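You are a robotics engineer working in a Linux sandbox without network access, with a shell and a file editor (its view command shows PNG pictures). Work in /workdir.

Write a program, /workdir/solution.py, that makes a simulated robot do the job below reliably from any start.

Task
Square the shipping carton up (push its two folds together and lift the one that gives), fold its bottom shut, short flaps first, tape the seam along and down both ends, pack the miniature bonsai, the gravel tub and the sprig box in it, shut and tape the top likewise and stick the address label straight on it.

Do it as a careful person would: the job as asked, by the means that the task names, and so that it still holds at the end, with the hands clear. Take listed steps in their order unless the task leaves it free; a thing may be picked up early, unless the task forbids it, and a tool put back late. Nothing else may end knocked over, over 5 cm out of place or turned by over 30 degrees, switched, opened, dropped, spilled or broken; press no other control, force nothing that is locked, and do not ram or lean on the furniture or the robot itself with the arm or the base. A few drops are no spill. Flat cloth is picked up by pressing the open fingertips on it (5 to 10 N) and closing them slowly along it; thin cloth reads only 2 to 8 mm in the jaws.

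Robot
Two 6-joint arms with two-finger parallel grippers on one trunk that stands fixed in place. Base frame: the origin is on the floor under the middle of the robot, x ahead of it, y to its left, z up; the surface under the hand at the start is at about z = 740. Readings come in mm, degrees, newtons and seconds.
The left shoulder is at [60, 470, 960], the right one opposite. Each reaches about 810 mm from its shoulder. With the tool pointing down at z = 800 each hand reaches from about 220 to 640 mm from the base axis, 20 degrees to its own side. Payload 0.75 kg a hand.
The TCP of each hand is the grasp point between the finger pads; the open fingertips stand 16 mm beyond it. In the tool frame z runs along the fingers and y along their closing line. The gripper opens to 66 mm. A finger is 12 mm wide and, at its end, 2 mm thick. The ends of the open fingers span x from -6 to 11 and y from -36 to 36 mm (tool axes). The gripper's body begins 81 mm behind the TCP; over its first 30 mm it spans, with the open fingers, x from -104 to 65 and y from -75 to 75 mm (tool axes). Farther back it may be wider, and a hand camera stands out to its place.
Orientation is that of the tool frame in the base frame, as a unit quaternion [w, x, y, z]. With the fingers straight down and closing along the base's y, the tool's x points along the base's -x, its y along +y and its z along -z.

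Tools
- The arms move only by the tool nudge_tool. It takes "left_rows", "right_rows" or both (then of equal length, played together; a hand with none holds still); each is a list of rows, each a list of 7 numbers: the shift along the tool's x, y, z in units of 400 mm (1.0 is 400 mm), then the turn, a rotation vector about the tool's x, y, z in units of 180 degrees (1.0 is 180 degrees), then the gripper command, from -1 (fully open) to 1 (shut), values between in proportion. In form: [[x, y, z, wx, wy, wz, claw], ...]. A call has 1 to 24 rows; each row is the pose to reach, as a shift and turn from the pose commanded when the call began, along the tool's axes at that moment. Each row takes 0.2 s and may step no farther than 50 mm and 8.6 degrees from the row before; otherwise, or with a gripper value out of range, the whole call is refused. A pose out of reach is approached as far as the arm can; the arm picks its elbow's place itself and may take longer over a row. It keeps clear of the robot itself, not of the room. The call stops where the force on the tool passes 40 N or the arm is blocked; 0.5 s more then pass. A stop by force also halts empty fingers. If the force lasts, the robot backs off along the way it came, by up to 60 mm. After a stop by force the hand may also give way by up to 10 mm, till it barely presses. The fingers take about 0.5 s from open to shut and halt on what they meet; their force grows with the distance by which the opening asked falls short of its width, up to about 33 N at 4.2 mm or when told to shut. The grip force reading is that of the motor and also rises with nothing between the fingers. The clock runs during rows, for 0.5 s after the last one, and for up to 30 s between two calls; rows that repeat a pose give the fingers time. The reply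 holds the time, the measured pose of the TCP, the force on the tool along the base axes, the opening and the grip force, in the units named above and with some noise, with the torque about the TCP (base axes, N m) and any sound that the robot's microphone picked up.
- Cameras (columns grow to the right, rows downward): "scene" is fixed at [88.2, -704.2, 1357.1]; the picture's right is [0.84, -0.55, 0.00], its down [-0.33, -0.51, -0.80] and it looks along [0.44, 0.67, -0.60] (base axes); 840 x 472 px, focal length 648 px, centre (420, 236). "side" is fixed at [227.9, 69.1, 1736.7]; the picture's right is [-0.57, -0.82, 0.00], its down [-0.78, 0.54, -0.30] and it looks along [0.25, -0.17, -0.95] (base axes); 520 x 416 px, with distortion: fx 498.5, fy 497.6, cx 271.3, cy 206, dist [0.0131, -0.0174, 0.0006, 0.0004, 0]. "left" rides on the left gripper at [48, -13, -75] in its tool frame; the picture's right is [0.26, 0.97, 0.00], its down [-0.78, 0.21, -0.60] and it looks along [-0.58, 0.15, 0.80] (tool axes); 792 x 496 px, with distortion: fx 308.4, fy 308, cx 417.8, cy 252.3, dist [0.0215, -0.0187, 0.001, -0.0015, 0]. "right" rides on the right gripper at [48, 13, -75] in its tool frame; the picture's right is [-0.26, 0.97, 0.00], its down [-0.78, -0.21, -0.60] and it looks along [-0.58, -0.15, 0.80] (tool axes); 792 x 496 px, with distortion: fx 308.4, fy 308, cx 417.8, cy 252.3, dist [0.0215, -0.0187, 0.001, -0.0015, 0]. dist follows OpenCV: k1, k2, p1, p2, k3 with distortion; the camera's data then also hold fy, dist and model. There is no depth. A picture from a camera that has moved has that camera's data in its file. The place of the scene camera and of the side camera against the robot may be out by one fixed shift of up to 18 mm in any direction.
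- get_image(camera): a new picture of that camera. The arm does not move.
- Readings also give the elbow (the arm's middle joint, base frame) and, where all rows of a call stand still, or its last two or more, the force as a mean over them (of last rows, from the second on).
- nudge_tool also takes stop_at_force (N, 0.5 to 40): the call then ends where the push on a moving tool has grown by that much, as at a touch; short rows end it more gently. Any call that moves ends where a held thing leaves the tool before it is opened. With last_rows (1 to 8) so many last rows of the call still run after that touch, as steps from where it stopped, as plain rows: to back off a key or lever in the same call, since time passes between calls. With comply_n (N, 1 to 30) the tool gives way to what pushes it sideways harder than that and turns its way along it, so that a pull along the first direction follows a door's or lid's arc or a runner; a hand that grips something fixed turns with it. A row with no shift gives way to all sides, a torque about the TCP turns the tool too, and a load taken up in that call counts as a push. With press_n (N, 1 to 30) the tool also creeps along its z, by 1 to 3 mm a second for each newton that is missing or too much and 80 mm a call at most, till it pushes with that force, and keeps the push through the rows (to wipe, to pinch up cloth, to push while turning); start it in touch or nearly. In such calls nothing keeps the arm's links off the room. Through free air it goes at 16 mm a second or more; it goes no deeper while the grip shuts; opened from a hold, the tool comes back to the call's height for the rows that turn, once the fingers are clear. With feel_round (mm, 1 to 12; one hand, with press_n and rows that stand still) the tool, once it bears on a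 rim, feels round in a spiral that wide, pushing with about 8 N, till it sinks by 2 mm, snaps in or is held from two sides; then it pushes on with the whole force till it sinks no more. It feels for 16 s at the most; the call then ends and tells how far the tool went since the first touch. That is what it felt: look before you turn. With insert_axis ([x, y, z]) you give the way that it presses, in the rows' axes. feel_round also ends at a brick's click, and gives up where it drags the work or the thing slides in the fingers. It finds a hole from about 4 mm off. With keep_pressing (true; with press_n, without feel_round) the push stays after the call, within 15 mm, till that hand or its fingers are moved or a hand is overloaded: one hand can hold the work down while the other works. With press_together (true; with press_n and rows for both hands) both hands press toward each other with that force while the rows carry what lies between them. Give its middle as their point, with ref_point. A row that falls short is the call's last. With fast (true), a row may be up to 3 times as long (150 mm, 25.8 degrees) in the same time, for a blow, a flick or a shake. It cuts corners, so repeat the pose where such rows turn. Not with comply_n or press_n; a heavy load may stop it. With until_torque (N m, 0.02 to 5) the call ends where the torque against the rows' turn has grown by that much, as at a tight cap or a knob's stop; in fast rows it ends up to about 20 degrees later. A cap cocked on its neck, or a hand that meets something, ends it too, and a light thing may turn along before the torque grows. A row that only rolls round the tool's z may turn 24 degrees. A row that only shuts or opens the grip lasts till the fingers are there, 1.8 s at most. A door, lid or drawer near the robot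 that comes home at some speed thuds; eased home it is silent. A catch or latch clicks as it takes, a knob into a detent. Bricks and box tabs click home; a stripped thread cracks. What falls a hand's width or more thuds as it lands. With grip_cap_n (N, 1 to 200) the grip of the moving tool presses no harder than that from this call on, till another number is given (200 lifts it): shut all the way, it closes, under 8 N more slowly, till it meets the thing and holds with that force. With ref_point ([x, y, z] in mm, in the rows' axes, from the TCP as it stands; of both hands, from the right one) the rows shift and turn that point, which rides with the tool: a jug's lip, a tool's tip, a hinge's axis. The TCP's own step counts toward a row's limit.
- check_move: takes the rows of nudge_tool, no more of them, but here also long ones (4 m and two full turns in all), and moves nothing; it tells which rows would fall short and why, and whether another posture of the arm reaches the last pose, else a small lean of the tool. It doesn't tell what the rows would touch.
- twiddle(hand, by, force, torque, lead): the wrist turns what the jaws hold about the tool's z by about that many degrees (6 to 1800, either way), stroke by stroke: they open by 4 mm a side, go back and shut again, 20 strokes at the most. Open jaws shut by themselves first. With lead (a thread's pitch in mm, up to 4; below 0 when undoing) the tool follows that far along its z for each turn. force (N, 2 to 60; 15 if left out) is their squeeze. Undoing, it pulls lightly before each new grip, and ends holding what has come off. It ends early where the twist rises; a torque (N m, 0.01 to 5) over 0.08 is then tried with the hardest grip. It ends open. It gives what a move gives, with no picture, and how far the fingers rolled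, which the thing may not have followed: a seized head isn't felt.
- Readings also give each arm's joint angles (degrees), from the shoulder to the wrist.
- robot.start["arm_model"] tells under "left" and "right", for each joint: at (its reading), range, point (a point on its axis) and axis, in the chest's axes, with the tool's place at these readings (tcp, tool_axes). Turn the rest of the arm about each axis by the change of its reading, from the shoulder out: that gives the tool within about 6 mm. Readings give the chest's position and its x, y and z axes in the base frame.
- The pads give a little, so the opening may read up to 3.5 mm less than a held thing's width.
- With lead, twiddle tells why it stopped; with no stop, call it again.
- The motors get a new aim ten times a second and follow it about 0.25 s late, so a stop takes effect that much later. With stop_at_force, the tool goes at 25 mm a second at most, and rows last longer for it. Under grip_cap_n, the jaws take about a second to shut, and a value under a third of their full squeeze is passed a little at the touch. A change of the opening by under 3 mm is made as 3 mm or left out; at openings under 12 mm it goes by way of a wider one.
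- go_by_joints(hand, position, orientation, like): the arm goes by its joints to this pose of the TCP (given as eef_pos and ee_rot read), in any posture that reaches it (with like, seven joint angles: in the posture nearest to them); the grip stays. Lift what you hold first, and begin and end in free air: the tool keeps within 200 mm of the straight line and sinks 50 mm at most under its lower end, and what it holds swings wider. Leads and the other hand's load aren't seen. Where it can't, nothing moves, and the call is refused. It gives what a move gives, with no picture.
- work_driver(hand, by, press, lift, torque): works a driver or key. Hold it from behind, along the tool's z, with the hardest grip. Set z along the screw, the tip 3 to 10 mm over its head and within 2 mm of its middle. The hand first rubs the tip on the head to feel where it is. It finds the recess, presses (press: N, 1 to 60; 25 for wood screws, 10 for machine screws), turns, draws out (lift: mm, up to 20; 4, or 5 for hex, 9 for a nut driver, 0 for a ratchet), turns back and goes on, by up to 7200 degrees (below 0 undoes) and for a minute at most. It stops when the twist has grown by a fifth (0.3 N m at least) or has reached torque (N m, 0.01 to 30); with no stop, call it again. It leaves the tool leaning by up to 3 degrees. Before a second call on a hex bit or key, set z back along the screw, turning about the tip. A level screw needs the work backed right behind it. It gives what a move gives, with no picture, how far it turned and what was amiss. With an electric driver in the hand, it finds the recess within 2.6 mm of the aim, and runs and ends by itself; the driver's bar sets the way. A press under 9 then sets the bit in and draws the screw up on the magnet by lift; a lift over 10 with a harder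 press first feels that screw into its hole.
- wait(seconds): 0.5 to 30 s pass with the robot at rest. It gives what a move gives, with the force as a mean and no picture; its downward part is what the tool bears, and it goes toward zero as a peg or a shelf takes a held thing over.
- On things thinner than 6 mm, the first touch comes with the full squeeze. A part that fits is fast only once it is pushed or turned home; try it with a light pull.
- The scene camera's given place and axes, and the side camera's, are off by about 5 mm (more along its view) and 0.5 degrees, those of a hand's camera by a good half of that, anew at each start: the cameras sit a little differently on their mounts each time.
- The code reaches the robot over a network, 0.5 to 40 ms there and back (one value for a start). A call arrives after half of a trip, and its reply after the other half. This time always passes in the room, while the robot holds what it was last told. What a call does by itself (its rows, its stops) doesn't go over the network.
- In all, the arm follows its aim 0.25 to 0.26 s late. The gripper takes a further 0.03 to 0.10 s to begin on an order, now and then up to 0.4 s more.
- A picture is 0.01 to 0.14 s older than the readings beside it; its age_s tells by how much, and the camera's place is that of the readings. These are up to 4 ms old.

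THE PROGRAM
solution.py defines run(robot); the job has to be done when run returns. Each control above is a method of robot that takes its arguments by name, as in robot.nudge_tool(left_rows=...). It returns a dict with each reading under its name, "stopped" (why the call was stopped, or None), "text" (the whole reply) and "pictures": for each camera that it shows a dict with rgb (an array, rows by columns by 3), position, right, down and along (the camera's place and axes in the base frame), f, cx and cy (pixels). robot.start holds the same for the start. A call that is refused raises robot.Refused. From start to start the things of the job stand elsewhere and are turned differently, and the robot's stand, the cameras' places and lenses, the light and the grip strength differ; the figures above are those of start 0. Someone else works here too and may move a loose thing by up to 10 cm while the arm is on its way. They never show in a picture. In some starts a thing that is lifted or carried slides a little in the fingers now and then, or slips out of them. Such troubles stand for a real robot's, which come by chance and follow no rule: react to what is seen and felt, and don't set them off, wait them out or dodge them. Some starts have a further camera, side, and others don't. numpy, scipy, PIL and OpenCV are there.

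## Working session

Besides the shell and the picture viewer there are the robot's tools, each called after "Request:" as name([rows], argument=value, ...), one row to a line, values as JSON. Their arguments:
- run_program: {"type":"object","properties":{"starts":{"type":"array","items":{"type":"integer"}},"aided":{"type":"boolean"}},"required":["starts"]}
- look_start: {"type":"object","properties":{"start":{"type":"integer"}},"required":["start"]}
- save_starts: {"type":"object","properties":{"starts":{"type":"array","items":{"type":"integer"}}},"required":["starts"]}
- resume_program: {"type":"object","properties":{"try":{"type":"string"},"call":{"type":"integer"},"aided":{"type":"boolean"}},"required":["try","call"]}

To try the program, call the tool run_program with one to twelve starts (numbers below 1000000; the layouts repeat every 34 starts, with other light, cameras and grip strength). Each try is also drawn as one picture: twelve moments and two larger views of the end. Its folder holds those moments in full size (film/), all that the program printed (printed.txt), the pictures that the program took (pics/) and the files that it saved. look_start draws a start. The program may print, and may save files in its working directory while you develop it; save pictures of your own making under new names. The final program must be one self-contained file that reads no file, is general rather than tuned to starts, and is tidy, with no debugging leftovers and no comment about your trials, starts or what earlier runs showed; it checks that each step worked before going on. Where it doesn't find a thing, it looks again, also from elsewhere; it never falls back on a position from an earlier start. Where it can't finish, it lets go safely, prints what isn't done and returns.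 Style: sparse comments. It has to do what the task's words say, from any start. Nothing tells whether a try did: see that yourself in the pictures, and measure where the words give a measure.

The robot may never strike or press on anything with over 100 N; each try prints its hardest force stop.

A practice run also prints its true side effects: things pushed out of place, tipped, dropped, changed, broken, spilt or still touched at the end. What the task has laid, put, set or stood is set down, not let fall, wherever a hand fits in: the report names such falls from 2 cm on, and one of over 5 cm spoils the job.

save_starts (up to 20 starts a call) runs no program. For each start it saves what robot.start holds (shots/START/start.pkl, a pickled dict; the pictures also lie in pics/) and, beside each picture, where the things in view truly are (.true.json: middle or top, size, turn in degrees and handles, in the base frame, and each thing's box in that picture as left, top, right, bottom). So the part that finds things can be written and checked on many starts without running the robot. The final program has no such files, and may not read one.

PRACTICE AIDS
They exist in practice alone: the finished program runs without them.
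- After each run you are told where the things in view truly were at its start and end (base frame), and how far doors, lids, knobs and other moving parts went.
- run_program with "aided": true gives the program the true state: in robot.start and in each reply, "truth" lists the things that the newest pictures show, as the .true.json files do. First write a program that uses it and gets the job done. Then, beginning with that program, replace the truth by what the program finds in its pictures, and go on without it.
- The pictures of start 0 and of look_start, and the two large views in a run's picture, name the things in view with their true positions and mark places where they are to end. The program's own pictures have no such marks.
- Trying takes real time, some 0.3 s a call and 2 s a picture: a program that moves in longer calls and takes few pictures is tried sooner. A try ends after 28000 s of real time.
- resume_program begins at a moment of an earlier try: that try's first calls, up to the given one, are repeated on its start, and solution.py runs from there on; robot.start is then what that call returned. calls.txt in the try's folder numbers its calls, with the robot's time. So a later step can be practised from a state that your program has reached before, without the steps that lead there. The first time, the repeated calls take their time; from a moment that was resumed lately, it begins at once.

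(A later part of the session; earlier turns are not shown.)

```bash
cd /workdir; cat src/c_see.py src/d_find.py
```

```text
#: Seeing
def camera_axes(picture):
    u,_,v=np.linalg.svd(np.array([picture['right'],picture['down'],picture['along']],float).T)
    return u@v
def ramp(x,low,high): return np.clip((x-low)/(high-low),0,1)
def colour_is(kind,colours):
    """How well balanced colours (log red/green, log green/blue, log brightness) suit a kind of surface."""
    a,b,light=np.moveaxis(colours,-1,0)
    if kind=='table': return ramp(-a,.12,.22)*ramp(-np.abs(b),-.3,-.2)
    if kind=='solid': return 1-colour_is('table',colours)
    if kind=='card': return ramp(a+b,.16,.3)*ramp(a,-.02,.06)*ramp(b-.4*a,-.1,0)
    if kind=='red': return ramp(a,.4,.6)*ramp(-np.abs(b),-.45,-.33)
    if kind=='green': return ramp(-a,.15,.3)*ramp(b,.22,.4)
    if kind=='purple': return ramp(a,0,.12)*ramp(-b,.12,.28)
    if kind=='white': return ramp(-np.hypot(a,b),-.24,-.14)*ramp(light,-.1,.15)
    return ramp(-np.hypot(a,b),-.26,-.16)*ramp(-light,.35,.6)

class View:
    """A picture with balanced colours, the true place of its camera and the arms as they stood."""
    def __init__(self,rig,name,picture):
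        self.name=name; self.given=(np.array(picture['position'],float),camera_axes(picture))
        self.focal=np.array([picture['f'],picture.get('fy',picture['f'])]); self.centre=np.array([picture['cx'],picture['cy']])-.5
        self.dist=np.array(picture.get('dist',[0]*5),float); self.rgb=cv2.GaussianBlur(picture['rgb'].astype(np.float32),(0,0),.7)
        balls=[arm_balls(arm.hand,arm.q,arm.opening) for arm in rig.arms.values()]
        self.balls=np.vstack([np.c_[centres[0],radii] for centres,radii in balls])
        if name=='scene': self.place(rig.scene_error)
        else:
            arm=rig[name]; self.lens=arm.lens; R=self.given[1]@arm.lens[1].T
            self.angles=arm.refined(arm.angles,self.given[0]-R@arm.lens[0],R); self.place(arm.error)
        self.balls=self.balls[norm(self.balls[:,:3]-self.p,axis=1)>self.balls[:,3]+12]
        self.balance(rig.tints)
    def balance(self,tints):
        """Takes out the camera's colour cast and exposure by the look of the table."""
        logs=np.log(self.rgb+8); self.colours=np.dstack([logs[...,0]-logs[...,1],logs[...,1]-logs[...,2],logs.mean(2)])
        points=patch(320,700,-500,440,TABLE,12)[None]; uv=self.pixels(points); colours=self.sample(self.colours,uv)
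        teal=self.shows(points)&(colours[...,0]<-.18)&(np.abs(colours[...,1])<.25)&(colours[...,2]>4)
        unclipped=colours[teal&(self.sample(self.rgb,uv).max(2)<235)]; count,tint=tints.get(self.name,(40,np.zeros(2)))
        if len(unclipped)>max(count,.6*teal.sum()): tint=np.median(unclipped[:,:2],0)-[-.36,.03]; tints[self.name]=(len(unclipped),tint)
        self.colours-=np.float32([*tint,np.median(colours[teal][:,2]) if teal.sum()>30 else 5])
    def place(self,error):
        if self.name=='scene': self.p,self.R=self.given[0]+error[:3],spin(error[3:])@self.given[1]
        else:
            p,R=mounted(self.name,error[12:],*fk(self.name,self.angles+error[:6])); self.p,self.R=p+R@(self.lens[0]+error[6:9]),R@spin(error[9:12])@self.lens[1]
    def pixels(self,points):
        local=(points-self.p)@self.R; x,y=np.moveaxis(np.clip(local[...,:2]/np.maximum(local[...,2:],1),-4,4),-1,0)
        k=self.dist; r2=np.minimum(x*x+y*y,3.2); radial=1+r2*(k[0]+r2*(k[1]+r2*k[4]))
        bent=[x*radial+2*k[2]*x*y+k[3]*(r2+2*x*x),y*radial+k[2]*(r2+2*y*y)+2*k[3]*x*y]
        return np.stack(bent,-1)*self.focal+self.centre
    def shows(self,points):
        """Whether points lie within the picture and not behind an arm."""
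        uv=self.pixels(points); rays=points-self.p; depth=norm(rays,axis=-1,keepdims=True); to_balls=self.balls[:,:3]-self.p; along=rays@to_balls.T/depth
        hidden=((to_balls**2).sum(1)-along**2<self.balls[:,3]**2)&(along>0)&(along<depth+self.balls[:,3])
        return (rays@self.R[:,2]>15)&(uv>3).all(-1)&(uv<np.array(self.rgb.shape[1::-1])-4).all(-1)&~hidden.any(-1)
    def sample(self,image,uv): return cv2.remap(image,uv.astype(np.float32),None,cv2.INTER_LINEAR,borderMode=cv2.BORDER_REPLICATE)
    def votes(self,kind,points):
        """+1 where a grid of points shows that kind of surface, -1 where it shows another, 0 where it is hidden."""
        colours=self.sample(self.colours,self.pixels(points)); known=self.shows(points)*(1 if kind=='dark' else 1-colour_is('dark',colours))
        return (2*colour_is(kind,colours)-1)*known,known

def slab(corner,a,b,c): ring=corner+np.array([a*0,a,a+b,b]); return np.array([ring,ring+c])
def brick(low,high): low=np.array(low,float); return slab(low,*np.diag(high-low))
def drum(x,y,z0,z1,r0,r1=None,n=20):
    angles=np.arange(n)*360/n
    return np.array([np.c_[x+r*cos(angles),y+r*sin(angles),np.full(n,z)] for z,r in((z0,r0),(z1,r1 or r0))])
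def placed(parts,p,R): return [(kind,prism@R.T+p) for kind,prism in parts]
def faces(prism):
    """Outward normals and offsets of a prism's sides and two caps."""
    ring=prism[0]; cap=cross(ring[1]-ring[0],ring[2]-ring[1]); points=np.vstack([ring,prism[:,0]])
    normals=unit(np.vstack([cross(np.roll(ring,-1,0)-ring,prism[1]-ring),cap,cap]))
    normals*=np.sign(((points-prism.mean((0,1)))*normals).sum(1))[:,None]
    return normals,(normals*points).sum(1)
def entry(eye,rays,planes):
    """Where along each ray a convex body begins; infinite if the ray misses it."""
    slope=rays@planes[0].T+1e-9; t=(planes[1]-planes[0]@eye)/slope
    near,far=np.where(slope<0,t,0).max(1),np.where(slope>0,t,np.inf).min(1)
    return np.where(near<far,near,np.inf)
def corners(parts): return np.vstack([prism.reshape(-1,3) for _,prism in parts])
def outline(view,parts,step):
    """Points on the visible outline of the parts, as weights on their corners, with outward directions and kinds."""
    points=corners(parts); planes=[faces(prism) for _,prism in parts]; rows=[]; first=0
    for number,(kind,prism) in enumerate(parts):
        n=prism.shape[1]; front=planes[number][0]@view.p>planes[number][1]
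        for i in range(n if kind else 0):
            j=(i+1)%n
            for a,b,face in((i,j,n),(n+i,n+j,n+1),(j,n+j,j)):
                if front[i]!=front[face]:
                    count=int(norm(points[first+a]-points[first+b])/step+.5); rows+=[(first+a,first+b,(k+.5)/count,number) for k in range(count)]
        first+=2*n
    a,b,t,owner=np.array(rows).reshape(-1,4).T; a,b,owner=a.astype(int),b.astype(int),owner.astype(int); index=np.arange(len(t))
    weights=np.zeros((len(t),len(points))); weights[index,a]=1-t; weights[index,b]=t
    on=weights@points; rays=on-view.p; along=unit(points[b]-points[a]); out=unit(cross(along,rays))
    out*=np.sign(((on-np.array([prism.mean((0,1)) for _,prism in parts])[owner])*out).sum(1))[:,None]
    margin=out*norm(rays,axis=1,keepdims=True)*4/view.focal[0]; kinds=np.array([kind for kind,_ in parts])[owner]; keep=view.shows(on)&view.shows(on+margin)
    probes=np.vstack([rays+margin*t for t in(.12,.5,1)])
    for (kind,_),body in zip(parts,planes):
        keep&=entry(view.p,probes,body).reshape(3,-1).min(0)>np.where((kinds==kind)|(kinds=='solid'),9,1)
    uv=view.pixels(on); normal=unit((view.pixels(on+along)-uv)[:,::-1]*[1,-1]+1e-9)
    normal*=np.sign(((view.pixels(on+out)-uv)*normal).sum(1))[:,None]
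    return weights[keep],uv[keep],normal[keep],kinds[keep]
def edges(view,parts,reach,step):
    """Where the picture shows the parts' outline, searched up to reach pixels to either side."""
    weights,uv,normal,kinds=outline(view,parts,step)
    if not len(uv): return weights,uv,normal,0
    offsets=np.arange(-reach-4,reach+4.1,.5); line=uv[:,None]+normal[:,None]*offsets[:,None]; colours=view.sample(view.colours,line); rgb=view.sample(view.rgb,line)
    inside=np.zeros(line.shape[:2]); dark=colour_is('dark',colours)*np.isin(kinds,('card','solid'))[:,None]
    for kind in set(kinds): inside[kinds==kind]=colour_is(kind,colours[kinds==kind])
    inside*=1-dark; outside=(1-inside)*(1-dark); slope=norm(rgb[:,9:-7]-rgb[:,7:-9],axis=2)
    gate=np.maximum(inside[:,3:-13],inside[:,:-16])*np.minimum(outside[:,13:-3],outside[:,16:])
    peak=np.pad((slope[:,1:-1]>=slope[:,:-2])&(slope[:,1:-1]>=slope[:,2:]),((0,0),(1,1)))
    score=peak*(gate>.4)*(slope>4)*np.sqrt(slope)*gate/(1+(offsets[8:-8]/reach)**2); k=score.argmax(1); found=score.max(1)>0
    before,at,after=(slope[np.arange(len(k)),np.clip(k+i,0,slope.shape[1]-1)] for i in(-1,0,1))
    shift=offsets[8:-8][k]+.25*(before-after)/np.minimum(before-2*at+after,-1e-6)
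    return weights[found],(uv+normal*shift[:,None])[found],normal[found],(found|(dark.max(1)<.5)).sum()
def solve(errors,x,guess,spread,scale,groups=None):
    """Robust least squares near a guess. Each group of errors may share a small shift of its picture."""
    J=np.stack([(errors(x+step)-errors(x-step))*5 for step in np.eye(len(x))*.1],1); e=errors(x); prior=1/np.asarray(spread,float)**2; start=x-guess
    if groups is not None: J=np.c_[J,groups]; prior=np.r_[prior,[1.5]*groups.shape[1]]; start=np.r_[start,np.zeros(groups.shape[1])]
    step=np.zeros(len(prior))
    for width in scale*np.array([3,2,1.4,1,1,1]):
        weight=.25/(1+((e+J@step)/width)**2)**2; H=J.T@(J*weight[:,None])+np.diag(prior)
        step=-np.linalg.solve(H,J.T@(weight*e)+prior*start)
    return x+step[:len(x)],e+J@step,np.sqrt(np.diag(np.linalg.inv(H)))[:len(x)]
def fit(views,shape,guess,spread,reaches=(24,12,6,4),step=7.):
    """Fits the numbers of a shape to its outline. Returns them, the share of outline confirmed, and their uncertainty."""
    x=guess=np.array(guess,float)
    for reach in reaches:
        seen=[edges(view,shape(x),reach,step) for view in views]; total=sum(s[3] for s in seen)
        if sum(len(s[1]) for s in seen)<10: return guess,0.,np.array(spread,float)
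        def errors(x):
            points=corners(shape(x))
            return np.concatenate([((view.pixels(weights@points)-uv)*normal).sum(1) for view,(weights,uv,normal,_) in zip(views,seen)])
        groups=np.vstack([np.kron(np.eye(len(views))[k],s[2]) for k,s in enumerate(seen)])
        x,left,doubt=solve(errors,x,guess,spread,max(1.5,reach/3),groups)
    return x,(np.abs(left)<2).sum()/total,doubt
def search(views,marks,low,high,heads,cell=5.,taken=()):
    """Best place and heading on the table for marks (kind, points on the thing), with the share of votes for it."""
    size=int(max(np.hypot(*points[:,:2].T).max() for _,points in marks)/cell)+1
    X,Y=np.meshgrid(*(np.arange(a-size*cell,b+(size+1)*cell,cell) for a,b in zip(low,high))); layers=[]
    for kind,points in marks:
        heights=np.round(points[:,2]/6)*6
        for z in set(heights):
            votes,known=np.sum([view.votes(kind,np.dstack([X,Y,X*0+TABLE+z])) for view in views],0)
            layers.append(((votes/(known+.5)).astype(np.float32),points[heights==z]))
    best=(-np.inf,None); barred=sum(block_gap(thing,np.dstack([X,Y,X*0+TABLE+9])[size:-size,size:-size])<10 for thing in taken)
    for head in heads:
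        score=-1e4*barred
        for votes,points in layers:
            kernel=np.zeros((2*size+1,)*2,np.float32); i,j=(np.round(points@rz(head).T/cell).astype(int)+size).T[:2]; np.add.at(kernel,(j,i),1)
            score=score+cv2.matchTemplate(votes,kernel,cv2.TM_CCORR)
        j,i=np.unravel_index(score.argmax(),score.shape); share=score[j,i]/sum(len(points) for _,points in marks)
        if share>best[0]: best=(share,np.array([low[0]+i*cell,low[1]+j*cell,head]))
    return best[::-1]
def patch(x0,x1,y0,y1,z,step=10):
    return np.array([(x,y,z) for x in np.linspace(x0,x1,int((x1-x0)/step)+1) for y in np.linspace(y0,y1,int((y1-y0)/step)+1)],float)

class Carton:
    """The carton's state. u runs along the seam, v across it and z along the tube; the flaps at +z are the ones worked on."""
    BOARD,FLAP,TOP=3.5,76.3,57.2
    def __init__(self,x,y,head,shear=90.,lying=False,closed_below=False):
        self.x,self.y,self.head,self.shear,self.lying,self.closed_below=x,y,head,shear,lying,closed_below
        self.left=self.right=self.front=self.back=0.
    def but(self,**changes): other=copy(self); vars(other).update(changes); return other
    def toward(self,goal,t): return self.but(**{key:getattr(self,key)*(1-t)+getattr(goal,key)*t for key in('x','y','head','shear')})
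    @property
    def d(self): return level(self.head)
    @property
    def v(self): return level(self.head+90)
    @property
    def mid(self): return np.array([self.x,self.y,TABLE+(self.TOP if self.closed_below else 131.5)])
    def at(self,u,v,z):
        """A point from the standing carton's middle, or from the table under the lying carton's lower wall."""
        return np.array([self.x,self.y,TABLE if self.lying else self.mid[2]])+self.d*u+self.v*v+UP*z
    def wall(self,name):
        """Middle, outward and lengthwise direction, length and hinge height of a wall of the standing carton."""
        slant=level(self.head+self.shear); sign=-1 if name in('left','front') else 1
        if name in('left','right'): middle,out,along,length,hinge=self.d*110,level(self.head+self.shear-90),slant,150,51.8
        else: middle,out,along,length,hinge=slant*75,self.v,self.d,220,55.7
        return self.mid+sign*(middle+out*self.BOARD/2),sign*out,along,length,hinge
    def flap(self,name,angle,radius,off=0.,along=0.):
        middle,out,way,_,hinge=self.wall(name)
        return middle+UP*hinge+radius*(UP*cos(angle)-out*sin(angle))+off*(out*cos(angle)+UP*sin(angle))+way*along
    def parts(self):
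        boards=[]
        for name in('left','right','front','back'):
            middle,out,along,length,hinge=self.wall(name); width=length-(7 if length<200 else 5)
            boards.append(slab(middle-along*length/2-out*self.BOARD/2-UP*hinge,along*length,UP*2*hinge,out*self.BOARD))
            for up,angle in((UP,getattr(self,name)),(-UP,90*self.closed_below)):
                way,thick=up*cos(angle)-out*sin(angle),(out*cos(angle)+up*sin(angle))*self.BOARD
                boards.append(slab(middle+up*hinge-along*width/2-thick/2,along*width,way*self.FLAP,thick))
        boards=np.array(boards)
        if self.lying: boards=(boards-self.mid)@spin(self.d*90).T+self.at(75*cos(self.shear),0,self.BOARD+75*sin(self.shear))
        return [('card',board) for board in boards]
    def block(self):
        points=corners(self.parts()); local=(points-points.mean(0))@rz(self.head)
        return block(points.mean(0),self.head,(local.min(0),local.max(0)))
    def marks(self):
        t=np.array(list(product((.08,.36,.64,.92),repeat=2))); boards=[board.mean(0) for _,board in self.but(x=0,y=0,head=0).parts()]
        return [('card',np.vstack([b[0]+t[:,:1]*(b[1]-b[0])+t[:,1:]*(b[3]-b[0]) for b in boards])-UP*TABLE)]
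    def fitted(self,views,reaches=(24,12,6,4),**spreads):
        keys={'x':25,'y':25,'head':8,**spreads}
        def state(x): return self.but(**dict(zip(keys,x)))
        x,share,doubt=fit(views,lambda x:state(x).parts(),[getattr(self,key) for key in keys],list(keys.values()),reaches)
        return state(x),share,dict(zip(keys,doubt))

#: Finding things
def calibrate(rig,views,carton,reaches=(70,40,20,10,5,4)):
    """Learns the joints' offsets and the cameras' errors from many views of the flat carton."""
    share={'scene':slice(3,9),'left':slice(9,27),'right':slice(27,45)}; guess=np.r_[carton.x,carton.y,carton.head,np.zeros(42)]
    spread=[40,40,10,12,12,12,.5,.5,.5,*[.7,.25,.25,3,2,3,2.5,2.5,2,.25,.25,.25,3,3,1.5,.2,.2,.01]*2]
    x=np.r_[guess[:3],rig.scene_error,rig['left'].error,rig['right'].error]
    def state(x):
        for view in views: view.place(x[share[view.name]])
        return carton.but(x=x[0],y=x[1],head=x[2])
    for reach in reaches:
        parts=state(x).parts(); seen=[edges(view,parts,reach,9.) for view in views]
        def errors(x):
            points=corners(state(x).parts())
            return np.concatenate([((view.pixels(weights@points)-uv)*normal).sum(1) for view,(weights,uv,normal,_) in zip(views,seen)])
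        x,left,doubt=solve(errors,x,guess,spread,max(1.2,reach/3))
    rig.scene_error=x[share['scene']]
    for hand,arm in rig.arms.items(): arm.error=x[share[hand]]; arm.goal=None
    return state(x),(np.abs(left)<1.5).sum()/sum(s[3] for s in seen)
def disc(x,y,z,r): return np.array([p for p in patch(x-r,x+r,y-r,y+r,z,7) if np.hypot(p[0]-x,p[1]-y)<=r])

class Thing:
    """How a thing looks: its parts, coloured marks to search for, the headings to try and its bounds."""
    def __init__(self,parts,marks,heads,*bounds): self.parts,self.marks,self.heads,self.bounds=parts,marks,heads,bounds

THINGS={
 'leaflet':Thing([('white',slab(np.array([-211,-96,0.]),*np.array([[422,0,0],[0,145.5,265],[0,2,0]])))],
    [('white',np.array([(x,145*t-96,265*t) for x in range(-200,201,20) for t in(.02,.3,.6,.95)])),('table',patch(-200,200,-112,-112,0,20))],range(-130,-49,5),((-212,-97,0),(212,97,90)),((-212,-49,0),(212,97,180)),((-212,0,0),(212,97,267))),
 'tape gun':Thing([('red',brick((-152.5,-26.7,13),(-23,-9,43.5))),('card',drum(36.5,9.5,1,54,54)),('red',drum(36.5,9.5,53,54.5,38))],
    [('red',patch(-148,-28,-24,-10,42,7)),('red',disc(36,10,54,28))],range(-40,61,4),((-154,-30,0),(0,-5,45)),((-20,-25,0),(93,42,56)),((2,-50,0),(70,65,56)),((70,-63,0),(156,0,58))),
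 'label':Thing([('white',brick((-38.3,-58,75.4),(38.3,58,75.9))),('',brick((-60,-33,0),(60,85,74)))],
    [('white',patch(-35,35,-54,54,75)),('solid',patch(-50,50,-25,75,36,20)),('dark',np.vstack([patch(x,x,-20,75,72,5) for x in(-50,50)]))],range(-140,-39,5),((-60,-33,0),(60,85,77)),((-39,-58,68),(39,0,77))),
 'sprig box':Thing([('purple',brick((-45,-25,0),(45,25,35)))],[('purple',patch(-42,42,-22,22,34,7)),('purple',patch(-42,42,-22,22,12,14))],range(-90,90,10),((-45,-25,0),(45,25,35))),
 'gravel tub':Thing([('green',drum(0,0,52,62,26))],[('green',disc(0,0,60,22)),('solid',disc(0,0,12,15))],[0],((-26,-26,0),(26,26,62))),
 'bonsai':Thing([('white',drum(0,0,26.3,28.3,27)),('red',drum(0,0,49,65.4,15.4,25.7)),('red',drum(0,0,65.4,81.8,25.7,15.4))],
    [('red',np.vstack([disc(0,0,z,15) for z in(54,72)])),('solid',disc(0,0,12,20))],[0],((-28,-28,0),(28,28,87)))}
ITEMS=('sprig box','gravel tub','bonsai')
def spot(place,z=0.): return np.array([place[0],place[1],TABLE+z])
def note(rig,name,place):
    thing=THINGS[name]; head=place[2]*(len(thing.heads)>1); rig.places[name]=np.array([*place[:2],head]); rig.things[name]=block(spot(place),head,*thing.bounds)
def locate(rig,views,name,near=None):
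    """Looks for a thing all over the table, or round a known place. Tells whether it was found."""
    thing=THINGS[name]; low,high=((220,-680),(940,560)) if near is None else(near[:2]-130,near[:2]+130)
    taken=[rig.things[other] for other in('leaflet','tape gun','label') if other!=name and other in rig.places]
    guess,votes=search(views,thing.marks,low,high,thing.heads,8 if name=='leaflet' else 5,taken)
    place,share,doubt=fit(views,lambda x:placed(thing.parts,spot(x),rz(x[2])),guess,(10,10,8),(12,6,4),5.)
    found=votes>(0 if name=='sprig box' else.25) and share>.45 and doubt[:2].max()<2.5
    if not found: DBG('not found',name,guess,votes*100,place,share*100,doubt,TRUE(name))
    if found: note(rig,name,place if near is None else[*place[:2],near[2]+wrap(place[2]-near[2],180)])
    return found
def vantages(rig,hand,target,distances,downs=(85,68,50)):
    """Postures, clear of everything, from which a hand's camera sees the target above its fingertips."""
    sight=frame(np.array([-.32,-.1*SIDE[hand],.95]),np.array([0,1.,0])); Q=[]
    for distance,down,head,roll in product(distances,downs,range(0,360,30),range(0,360,30)):
        R=orient(head,down,roll); q=ik(hand,target-R[:,2]*distance-R@sight.T@rig[hand].lens[0],R@sight.T)
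        if q is not None and (q>Q_LOW+12).all() and (q<Q_HIGH-12).all() and q[4]>22 and q[2]>36: Q.append(q)
    return np.array(Q)[rig.clearance(hand,np.array(Q),66)>40] if Q else np.zeros((0,6))
def effort(Q,q): return norm((Q-q)*[2,2,1.5,1,1,.6],axis=-1)
def look_from(rig,hand,q): rig.travel(hand,fk(hand,q),66); return rig.look(hand)
def look_at(rig,hand,target,others=(),distances=(260,340)):
    """A hand camera's view of the target, from another side than the other views."""
    Q=vantages(rig,hand,target,distances)
    if not len(Q): return []
    p,R=chains(hand,Q)[2:]; rays=unit(p+R@rig[hand].lens[0]-target); apart=np.min([np.full(len(Q),.7),*(norm(rays-unit(view.p-target),axis=1) for view in others)],0)
    return look_from(rig,hand,Q[(300*apart-effort(Q,rig[hand].q)+60*rays[:,2]).argmax()])
def rest(rig,hand): rig.travel(hand,(np.array([330,-420.*SIDE[hand],1030]),orient(0,80)))
def find(rig,name,hands=HANDS):
    """Looks for a thing where it was, then from other sides and over the rest of the table."""
    near=rig.places.get(name); views=[]
    for k,target in enumerate([near]*2*(near is not None)+[(330,220),(530,200),(400,400),(420,-50),(620,-150),(480,-480)]):
        hand='left' if target[1]>-60 and 'left' in hands else hands[-1]; views=views[-3:]+look_at(rig,hand,spot(target,30),views[-1:])
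        if locate(rig,views+rig.look('scene'),name,near if k<2 else None): return rig.places[name]
    raise Trouble(f'the {name} was not found')
def expect(rig,carton): rig.carton=carton; rig.things['carton']=carton.block()
def track(rig,hands=HANDS,sure=1.2,**spreads):
    """Fits the carton to new pictures. If doubt is left, the given hands look from elsewhere."""
    guess=rig.carton; views=rig.look('scene',*HANDS)
    spreads={'shear':3,**({} if guess.lying else dict(left=6,right=6,front=6,back=6)),**spreads}
    for attempt in range(5):
        state,share,doubt=guess.fitted(views,**spreads)
        if share<.7:
            middle=np.array([guess.x,guess.y]); (x,y,head),_=search(views,guess.marks(),middle-130,middle+130,guess.head+np.arange(-40,41,5),8)
            state,share,doubt=max((state,share,doubt),guess.but(x=x,y=y,head=head).fitted(views,**spreads),key=lambda result:result[1])
        DBG('track',len(views),state,share*100,max(doubt['x'],doubt['y']),TRUE())
        if share>.6: expect(rig,state)
        if share>.6 and max(doubt['x'],doubt['y'],2*doubt['head'])<sure: return state
        if not hands: break
        views=views+look_at(rig,hands[attempt%len(hands)],rig.things['carton'][0],views,(280,360))
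    raise Trouble('the carton does not look as it should')
def front_edge(views):
    """The table's near edge as the coefficients of x over y."""
    X,Y=np.meshgrid(np.arange(170,420,4.),np.arange(-400,451,20.)); points=np.dstack([X,Y,X*0+TABLE]); votes=0
    for view in views:
        colours=view.sample(view.colours,view.pixels(points)); votes=votes+view.shows(points)*(2*colour_is('table',colours)+colour_is('card',colours)-1)
    rise=cv2.filter2D(np.clip(votes,-1,1),-1,np.r_[-np.ones(8),0,np.ones(8)][None]); rows=rise.max(1)>10; x,y=X[0,rise.argmax(1)][rows],Y[rows,0]
    if len(x)<5: raise Trouble("the table's edge was not seen")
    lines=[(slope,np.median(x-slope*y)) for slope in np.arange(-.3,.3,.01)]
    return np.array(min(lines,key=lambda line:np.median(np.abs(np.polyval(line,y)-x))))
def survey(rig):
    """Calibrates the arms on the flat carton and finds everything else."""
    views=rig.look('scene',*HANDS); flat=Carton(0,0,0,2,True)
    rig.things={'unseen':block(UP*TABLE,0,((590,-530,0),(850,170,270)),((250,-600,0),(750,600,90)))}
    for hand in HANDS: rest(rig,hand)
    views+=rig.look('scene'); (flat.x,flat.y,flat.head),votes=search(views,flat.marks(),(280,-340),(640,120),range(-130,-29,5),8)
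    if votes<.3: raise Trouble('the flat carton was not found')
    views=views[-1:]
    for hand in HANDS:
        Q=np.vstack([vantages(rig,hand,flat.at(u,v,10),(250,340)) for u,v in((-30,-70),(-30,70),(75,0),(180,-70),(180,70))]); chosen=[Q[effort(Q,rig[hand].q).argmin()]]
        Q=Q[(np.abs(Q[:,3])<75)&(np.abs(Q[:,5]-chosen[0][5])<130)]
        for _ in range(7): chosen.append(Q[np.min([effort(Q,q) for q in chosen],0).argmax()])
        while chosen: views+=look_from(rig,hand,chosen.pop(effort(np.array(chosen),rig[hand].q).argmin()))
        rest(rig,hand)
    flat,share=calibrate(rig,views,flat); DBG('share',share*100,flat,TRUE())
    if share<.8: raise Trouble('the views of the flat carton do not agree')
    for hand,place in(('right',(480,-480)),('left',(330,200)),('left',(540,200)),('left',(380,380))): views+=look_at(rig,hand,spot(place),distances=(330,400))
    for name in THINGS:
        if not locate(rig,views,name): find(rig,name)
    rig.edge=front_edge(views); expect(rig,flat); del rig.things['unseen']; DBG(rig.places,rig.edge*[100,1])
    X,Y=np.meshgrid(np.arange(260,560,10.),np.arange(-60,480,10.)); points=np.dstack([X,Y,X*0+TABLE])
    rig.ground=points[(X>np.polyval(rig.edge,Y)+45)&(cv2.dilate(np.uint8(sum(view.votes('table',points)[0] for view in views)>0),np.ones((7,7)))>0)]
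```

```bash
cd /workdir; cat src/e_plan.py src/f_clear.py src/g_flaps.py
```

```text
#: Choosing where and how to work
ENOUGH=10.
def easiest(rig,hand,path_of,styles,gap=0,skip=('carton','table'),enough=ENOUGH):
    """The rating of the first style whose path is comfortable, or else of the best one, and that style."""
    best=(-np.inf,None)
    for style in styles:
        best=max(best,(rig.rate(hand,path_of(style),gap,skip,enough),style),key=lambda option:option[0])
        if best[0]>=enough: break
    return best
class Move:
    """A hand's part in a step: its path for a state of the carton, the styles to choose from and its finger gap."""
    def __init__(self,hand,path,styles=((),),gap=0,skip=()): self.hand,self.path,self.styles,self.gap,self.skip=hand,path,styles,gap,skip
    def best(self,rig,carton): return easiest(rig,self.hand,lambda style:self.path(carton,style),self.styles,self.gap,('carton','table',*self.skip))
def footing(rig,carton):
    """Room between the carton and other things, or between its base and the table's edge."""
    points=carton.marks()[0][1]@rz(carton.head).T+spot((carton.x,carton.y)); bounds=corners(carton.parts())
    gaps=[block_gap(thing,np.vstack([points,bounds])).min()-10 for name,thing in rig.things.items() if name!='carton']
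    return min(*gaps,(bounds[:,0]-np.polyval(rig.edge,bounds[:,1])).min()+(85 if carton.lying else 3))
def station(rig,moves,like,xs,ys,heads):
    """The place for the carton, near the given one, from which the hands make their moves most comfortably."""
    def cost(carton): return np.hypot(carton.x-like.x,carton.y-like.y)/40+abs(carton.head-like.head)/8+5*(carton is not like)
    best=(-30,None); moves=list(moves)
    for carton in sorted([like,*(like.but(x=x,y=y,head=head) for x,y,head in product(xs,ys,heads))],key=cost):
        if ENOUGH-cost(carton)<=best[0]: break
        score=min(ENOUGH,footing(rig,carton))-cost(carton)
        for k,move in enumerate(moves):
            if score<=best[0]: break
            score=min(score,move.best(rig,carton)[0]-cost(carton))
            if score<=best[0]: moves.insert(0,moves.pop(k))
        if score>best[0]: best=(score,carton)
    if best[1] is None: raise Trouble('there is no room for the carton')
    DBG('station',best[1],footing(rig,best[1]),[move.best(rig,best[1])[0] for move in moves])
    return best[1]
def apart(a,b): return np.hypot(a.x-b.x,a.y-b.y)+3*abs(a.head-b.head)
def go(rig,hand,path,gap):
    """Travels to the start of a path, after sending the other hand away if that is in the way."""
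    Q=postures(hand,path)[1]
    if Q is not None and not rig[OTHER[hand]].held and rig.clearance(hand,Q[:1],gap,tuple(rig.things))<20: rest(rig,OTHER[hand])
    rig.travel(hand,path[0],gap,path[1:])
def approach(rig,*moves,**spreads):
    """Brings the hands to the start of their moves and looks again. Returns the carton and each move's style."""
    for _ in range(4):
        before=rig.carton; styles=[move.best(rig,before)[1] for move in moves]
        for move,style in zip(moves,styles): go(rig,move.hand,move.path(before,style),move.gap)
        rig.settle(*(move.hand for move in moves),tolerance=2.5,tries=1)
        try: track(rig,(),2,**spreads)
        except Trouble: track(rig,[move.hand for move in moves],**spreads); continue
        if apart(before,rig.carton)<30: return rig.carton,*styles
    raise Trouble('the carton does not stay in one place')
def above(pose,height): return pose[0]+UP*height,*pose[1:]

#: Making room
PACKING={'sprig box':(0,36,20),'gravel tub':(16,58,0),'bonsai':(2,34,0)}
CARRYING={'sprig box':24,'gravel tub':45,'bonsai':28}
GYRATION=100.
WIDTH={'sprig box':50,'gravel tub':52,'bonsai':52}
def grasp_pose(place,style,back=0.):
    turn,lean,height,offset=style; head=place[2]+turn; R=orient(head,90+lean)
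    return spot(place,height)+level(head)*offset-R[:,2]*back,R
def grasp_styles(hand,name,place,packing=False):
    """Ways to take an item (turn, lean, height, offset), the most natural first."""
    natural=bearing(spot(place)-shoulder(hand))-place[2]
    turns=sorted((0,180) if name=='sprig box' else range(0,360,20),key=lambda turn:abs(wrap(turn-natural)))
    return [(turn,*rest) for rest in([PACKING[name]] if packing else[(lean,CARRYING[name],0) for lean in(0,-20,20,-35,35,-48,48)]) for turn in turns]
def best_grasp(rig,hand,name,place,packing=False):
    return easiest(rig,hand,lambda style:[grasp_pose(place,style,back) for back in(95,0)],grasp_styles(hand,name,place,packing),66,(name,'table'))
def carrying(place,goal,style,lift):
    n=int(max(norm((goal-place)[:2])/35,abs(goal[2]-place[2])/7))+2
    return [above(grasp_pose(place+(goal-place)*t,style),lift) for t in np.linspace(0,1,n)]
def take(rig,hand,name,plan):
    """Takes hold of an item. plan gives the style, and whatever goes with it, for the item's place; that is returned."""
    for _ in range(4):
        place=rig.places[name]; planned=plan(place); style=planned[0]
        go(rig,hand,[grasp_pose(place,style,back) for back in(95,0)],66); rig.settle(hand,tolerance=2,tries=1)
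        if not locate(rig,rig.look(hand,'scene'),name,place): find(rig,name,(hand,))
        elif norm(rig.places[name]-place)<15: break
    else: raise Trouble(f'the {name} does not stay in one place')
    place=rig.places[name]; DBG('take',name,place,TRUE(name),style); rig.move(hand,*grasp_pose(place,style,60)); rig.move(hand,*grasp_pose(place,style),step=15); rig.settle(hand,tolerance=1.5)
    rig.grip([hand],0,6,grip_cap_n=10); DBG('opening',rig[hand].opening)
    if not -12<rig[hand].opening-WIDTH[name]<8: raise Trouble(f'the {name} was missed')
    del rig.things[name]; rig[hand].held=name; rig[hand].exert(UP)
    return planned
def set_down(rig,hand,pose):
    rig.move(hand,*above(pose,4),step=15); rig[hand].exert(); rig.move(hand,*above(pose,-2)); rig.grip([hand],66,4,grip_cap_n=200); rig[hand].held=None
def parking(rig,hand,name,place):
    """The style of grasp, the nearest good place out of the way and the height for carrying an item there."""
    others=[thing for other,thing in rig.things.items() if other!=name]; radius=norm(THINGS[name].bounds[0][1][:2]); skip=(name,'table')
    def room(points): return np.min([block_gap(thing,points) for thing in others],0)
    points=rig.ground[(room(rig.ground+UP*9)>(80 if hand=='left' else 55))&(rig.ground[:,1]>=(310 if hand=='left' else 0))]
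    points=points[np.argsort(norm(points-spot(place),axis=1)-.7*points[:,1]*(hand=='left'))]
    least=min(5,best_grasp(rig,hand,name,place)[0])
    styles=[style for style in grasp_styles(hand,name,place) if rig.rate(hand,[grasp_pose(place,style,back) for back in(95,0)],66,skip)>=least][:3]
    for lift,point,turn in product((20,105),points,(0,30,-30,60,-60)):
        if lift<50 and room(np.linspace(spot(place,lift),point+UP*lift,20))[2:].min()<radius: continue
        swing=bearing(point-shoulder(hand))-bearing(spot(place)-shoulder(hand)); goal=np.array([*point[:2],place[2]+swing+turn])
        for style in styles:
            path=carrying(place,goal,style,lift)
            if rig.rate(hand,path[::3]+[grasp_pose(goal,style,back) for back in(0,70)],66,skip)>=least-2 and best_grasp(rig,'left',name,goal,hand=='left')[0]>=7: return style,goal,lift
    raise Trouble(f'there is no place for the {name}')
def make_room(rig):
    """Moves the items to the left, away from where the carton is worked on."""
    for _ in range(8):
        names=[name for name in ITEMS if rig.places[name][1]<295 or best_grasp(rig,'left',name,rig.places[name],True)[0]<3]
        if not names: return
        name=max(names,key=lambda name:rig.places[name][1]); hand='left' if best_grasp(rig,'left',name,rig.places[name])[0]>1 else 'right'
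        style,goal,lift=take(rig,hand,name,lambda place:parking(rig,hand,name,place))
        path=carrying(rig.places[name],goal,style,lift); rig.move(hand,*path[0],step=20); rig.play({hand:path}); set_down(rig,hand,grasp_pose(goal,style))
        note(rig,name,goal); rig.move(hand,*grasp_pose(goal,style,70),step=25); DBG('parked',name,goal,lift)
    raise Trouble('the items are still in the way')
def shoved(carton,side,length,turn,t=1.):
    """The flat carton part way through a push along one of its axes."""
    head=carton.head+turn*t; x,y,_=carton.at(75,0,0)+level(carton.head+side+turn*t/2)*length*t-level(head)*75
    return carton.but(x=x,y=y,head=head)
def shoving(carton,side,length,turn,style):
    """Open fingertips push an edge, as far off its middle as the turn calls for."""
    def pose(t,back=0.):
        now=shoved(carton,side,length,turn,t); head=now.head+side; depth=(136 if side%180 else 188)+back
        return by_tip(now.at(75,0,4.5)-level(head)*depth-level(head+90)*GYRATION**2*np.radians(turn)/length,orient(head,*style))
    return [above(pose(0,14),55),pose(0,14),*(pose(t) for t in np.linspace(0,1,int(length/12)+3)),pose(1,14),above(pose(1,14),55)]
def shove_plans(carton,goal):
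    """Sequences of one or two pushes (side, length, turn) that bring the flat carton nearer to its goal, best first."""
    way=goal.at(75,0,0)-carton.at(75,0,0); wanted=goal.head-carton.head; plans=[]
    def left_over(state): return norm(goal.at(75,0,0)-state.at(75,0,0))+3*abs(goal.head-state.head)
    for side,corner,share in product((0,90,180,270),(90,-90),(1,.5,0)):
        sides,turns=(side,side+corner),(wanted*share,wanted*(1-share)); state=carton; plan=[]
        lengths=np.linalg.solve(np.array([level(carton.head+sides[k]+(turns[0]+wanted*k)/2)[:2] for k in(0,1)]).T,way[:2])
        for push,length,turn in zip(sides,lengths,turns):
            plan=plan+[(push,max(length,8,GYRATION**2*np.radians(abs(turn))/(135 if push%180 else 85)),turn)]; state=shoved(state,*plan[-1])
            if left_over(state)<left_over(carton)-6: plans.append((left_over(state)+8*len(plan),plan))
    return [plan for _,plan in sorted(plans)]
def shover(rig,carton,push):
    """The move for a push, if a hand can make it and the carton meets nothing on its way."""
    if min(footing(rig,shoved(carton,*push,t)) for t in(.3,.6,1))<min(0,footing(rig,carton)): return None
    moves=(Move(hand,lambda carton,style:shoving(carton,*push,style)[::2],list(product((80,65,95,50,110),(0,180))),66) for hand in HANDS[::-1])
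    return next((move for move in moves if move.best(rig,carton)[0]>=2),None)
def shove(rig,goal):
    """Pushes the flat carton nearer to its goal. Tells whether there was a way."""
    for push,*later in shove_plans(rig.carton,goal):
        move=shover(rig,rig.carton,push); hand=move and move.hand
        if not move or later and not shover(rig,shoved(rig.carton,*push),later[0]): continue
        carton,style=approach(rig,move); path=shoving(carton,*push,style); DBG('shove',hand,push,style,shoved(carton,*push))
        rig.move(hand,*path[1],step=25); rig.settle(hand,tolerance=2); rig.play({hand:path[2:-2]}); rig.settle(hand,tolerance=2,tries=2)
        rig.play({hand:path[-2:]}); expect(rig,shoved(carton,*push)); track(rig,(hand,))
        return True
    return False

#: Folding the flaps
def ledge_pose(carton,hand,roll,angle,up=0.):
    """Level fingers on the top edge of the short flap on the hand's side."""
    R=orient(carton.head+90+90*SIDE[hand],angle/5,roll*SIDE[hand]); upward=unit(UP-R[:,2]*R[2,2])
    return by_tip(carton.flap(hand,angle,carton.FLAP)+R[:,2]*21+upward*11.2+UP*up,R)
def poke_pose(carton,hand,roll,angle,off=5.):
    """Shut fingertips on the face of the short flap on the hand's side."""
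    out=carton.wall(hand)[1]; lean=np.interp(angle,[15,100,135,165],[36,26,15,5]); R=frame(-UP*cos(lean)-out*sin(lean),out)@rz(roll*SIDE[hand]-90)
    return by_tip(carton.flap(hand,angle,np.interp(angle,[50,100,150],[60,45,40]),off,-30*(hand=='right')),R)
def crease_pose(carton,name,roll,angle,back=0.):
    """The left hand pinching the end of a long flap."""
    upward=UP*cos(angle)-carton.wall(name)[1]*sin(angle); R=frame(carton.d*cos(15)-upward*sin(15),cross(upward,carton.d))@rz(roll)
    return carton.flap(name,angle,57,0,-84)-R[:,2]*back,R
def ledge_move(hand): return Move(hand,lambda carton,roll:[ledge_pose(carton,hand,roll,*at) for at in((0,40),(0,0),(60,0))],(90,-90))
def poke_move(hand):
    def path(carton,roll):
        first=max(15,getattr(carton,hand)-11)
        return [above(poke_pose(carton,hand,roll,first,20),45),*(poke_pose(carton,hand,roll,a) for a in np.linspace(first,150,3))]
    return Move(hand,path,(-60,-90,-120,120,90,60))
def crease_move(name,goal=None):
    def path(carton,roll):
        first=getattr(carton,name); last=carton.toward(goal or carton,1)
        return [crease_pose(carton,name,roll,first,65),*(crease_pose(carton.toward(last,t),name,roll,first) for t in(0,.33,.66)),*(crease_pose(last,name,roll,*at) for at in((first,0),(35,0),(70,0),(40,65)))]
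    return Move('left',path,(0,180),40)
def carry_move(start): return Move('left',lambda carton,roll:crease_move('front',carton).path(start,roll),(0,180),40)
FLAP_MOVES=[*map(ledge_move,HANDS),*map(poke_move,HANDS),crease_move('back'),crease_move('front')]
def pinch(rig,hands):
    rig.grip(hands,0); DBG('pinch',[rig[hand].opening for hand in hands])
    for hand in hands: rig[hand].held='carton'
    if min(rig[hand].opening for hand in hands)<1: raise Trouble('a flap was missed')
def start_short_flaps(rig):
    """Presses the upright short flaps down by their top edges, which does not skew the carton."""
    for _ in range(3):
        hands=[hand for hand in HANDS if getattr(rig.carton,hand)<17]
        if not hands: return
        carton,*rolls=approach(rig,*map(ledge_move,HANDS))
        def at(angle,up): return {hand:ledge_pose(carton,hand,roll,angle,up) for hand,roll in zip(HANDS,rolls)}
        rig.move_both(at(0,6)); rig.settle(*HANDS)
        for angle in(0,8,16,26,40,60): rig.move_both(at(angle,-5 if angle else -2),4)
        DBG_LOOK('edge'); rig.play({hand:[at(*step)[hand] for step in((50,4),(40,4),(30,4),(20,4),(10,40))] for hand in HANDS})
        expect(rig,carton.but(left=26,right=26)); track(rig,left=15,right=15)
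    raise Trouble('the short flaps did not bend')
def fold_short_flaps(rig):
    """Overbends the short flaps. The right hand then keeps its flap down, as the contents do not let that one go far."""
    start_short_flaps(rig); hands=HANDS; most={'left':150,'right':110 if rig.carton.closed_below else 150}
    for attempt in range(3):
        carton,*rolls=approach(rig,*map(poke_move,hands)); rolls=dict(zip(hands,rolls)); first={hand:max(15,getattr(carton,hand)-11) for hand in hands}
        def arc(hand,start,end): return [poke_pose(carton,hand,rolls[hand],a) for a in np.linspace(start,end,8)]
        rig.move_both({hand:poke_pose(carton,hand,rolls[hand],first[hand],20) for hand in hands}); rig.settle(*hands)
        for start,end in((15,60),(60,100),(100,150)):
            for hand in hands: rig[hand].exert(carton.wall(hand)[1]*2*(end>100)-UP*2*(end>60))
            rig.play({hand:arc(hand,*np.clip([start,end],first[hand],most[hand])) for hand in hands})
        DBG_LOOK('over'); rig.wait(15+7*attempt); rig['left'].exert(); rig['right'].exert(-UP*2); rig['right'].held='carton'
        rig.play({hand:arc(hand,most[hand]-5,70 if hand=='left' else 94) for hand in hands}); rig.shift('left',UP*110-carton.d*20)
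        expect(rig,carton.but(left=86,right=94)); hands=('left',)
        if track(rig,hands,left=15).left>82: return
    if rig.carton.left<76: raise Trouble('the left short flap does not stay down')
def crease(rig,name,goal=None):
    """Bends a long flap inward until it stays half shut; first it may carry the carton by that flap."""
    for attempt in range(3):
        carton,roll=approach(rig,crease_move(name,goal)); first=getattr(carton,name); left=rig['left']
        def arc(start,end): return {'left':[crease_pose(carton,name,roll,a) for a in np.linspace(start,end,7)[1:]]}
        rig.move('left',*crease_pose(carton,name,roll,first,50)); rig.settle('left'); rig.move('left',*crease_pose(carton,name,roll,first),step=15); rig.settle('left'); pinch(rig,['left'])
        if goal:
            rig.play({'left':[crease_pose(carton.toward(goal,t),name,roll,first) for t in np.linspace(0,1,int(apart(carton,goal)/18)+2)[1:]]})
            carton=carton.toward(goal,1); expect(rig,carton); rig.settle('left'); goal=None
        angles=np.linspace(first,70+4*attempt,4)
        for start,end in zip(angles,angles[1:]): left.exert(-UP*8,cross(carton.wall(name)[1],UP)*(.6-.46*sin(end))); rig.play(arc(start,end))
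        DBG_LOOK('creased'); rig.wait(15); left.exert(); rig.play(arc(end,40)); rig.grip(['left'],24); left.held=None
        rig.move('left',*crease_pose(carton,name,roll,40,65),step=15); expect(rig,carton.but(**{name:39}))
        if getattr(track(rig,('left',),**{name:15}),name)>31: return
    raise Trouble(f'the {name} flap does not stay bent')
def hold_pose(carton,height):
    """The left hand's fingers lying along the seam, their undersides on the edges of the long flaps."""
    R=orient(carton.head,15)
    return carton.at(-100,0,55.7+height)+R[:,2]*48-R[:,0]*25,R
def press_pose(carton,u,v,turn,down,up=0.):
    R=orient(carton.head+turn,down)
    return by_tip(carton.at(u,v,carton.TOP+1+up)-R[:,0]*6,R)
HOLD_MOVE=Move('left',lambda carton,_:[*(hold_pose(carton,height) for height in(100,50,0)),press_pose(carton,-55,0,0,45),press_pose(carton,-52,57,-42,48)],gap=66)
def hold_shut(rig):
    """Gathers both long flaps under the left hand's fingers and keeps them down."""
    carton,_=approach(rig,HOLD_MOVE); left=rig['left']; force=0.
    rig.move('left',*hold_pose(carton,75)); rig.settle('left'); rig.move('left',*hold_pose(carton,53),step=8); left.held='carton'
    rig.play({'left':[(*hold_pose(carton,51),gap) for gap in(56,46,36,26,20,20)]})
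    for _ in range(14):
        p,R=left.pose; height=(p-R[:,2]*48+R[:,0]*25-carton.mid)[2]-55.7; force=np.clip(force+left.miss[2]/left.give(UP),0,22); DBG('hold',height,force,MISS('left'))
        if height<5: break
        left.exert(-UP*force)
        if height<43 and left.gap: rig.grip(['left'],0,2)
        rig.play({'left':[hold_pose(carton,height-t*(7 if left.gap else 12)) for t in(.5,1)]})
    else: raise Trouble('the long flaps did not go down')
    left.exert(-UP*np.clip(force,6,10))
    for down,gap in((19,24),(45,30)): rig.move('left',*press_pose(carton,-55,0,0,down),gap)
    expect(rig,carton.but(left=90,right=90,front=90,back=90)); track(rig,('right',),front=10,back=10)
    if min(rig.carton.front,rig.carton.back)<80: raise Trouble('the long flaps are not both down')
```

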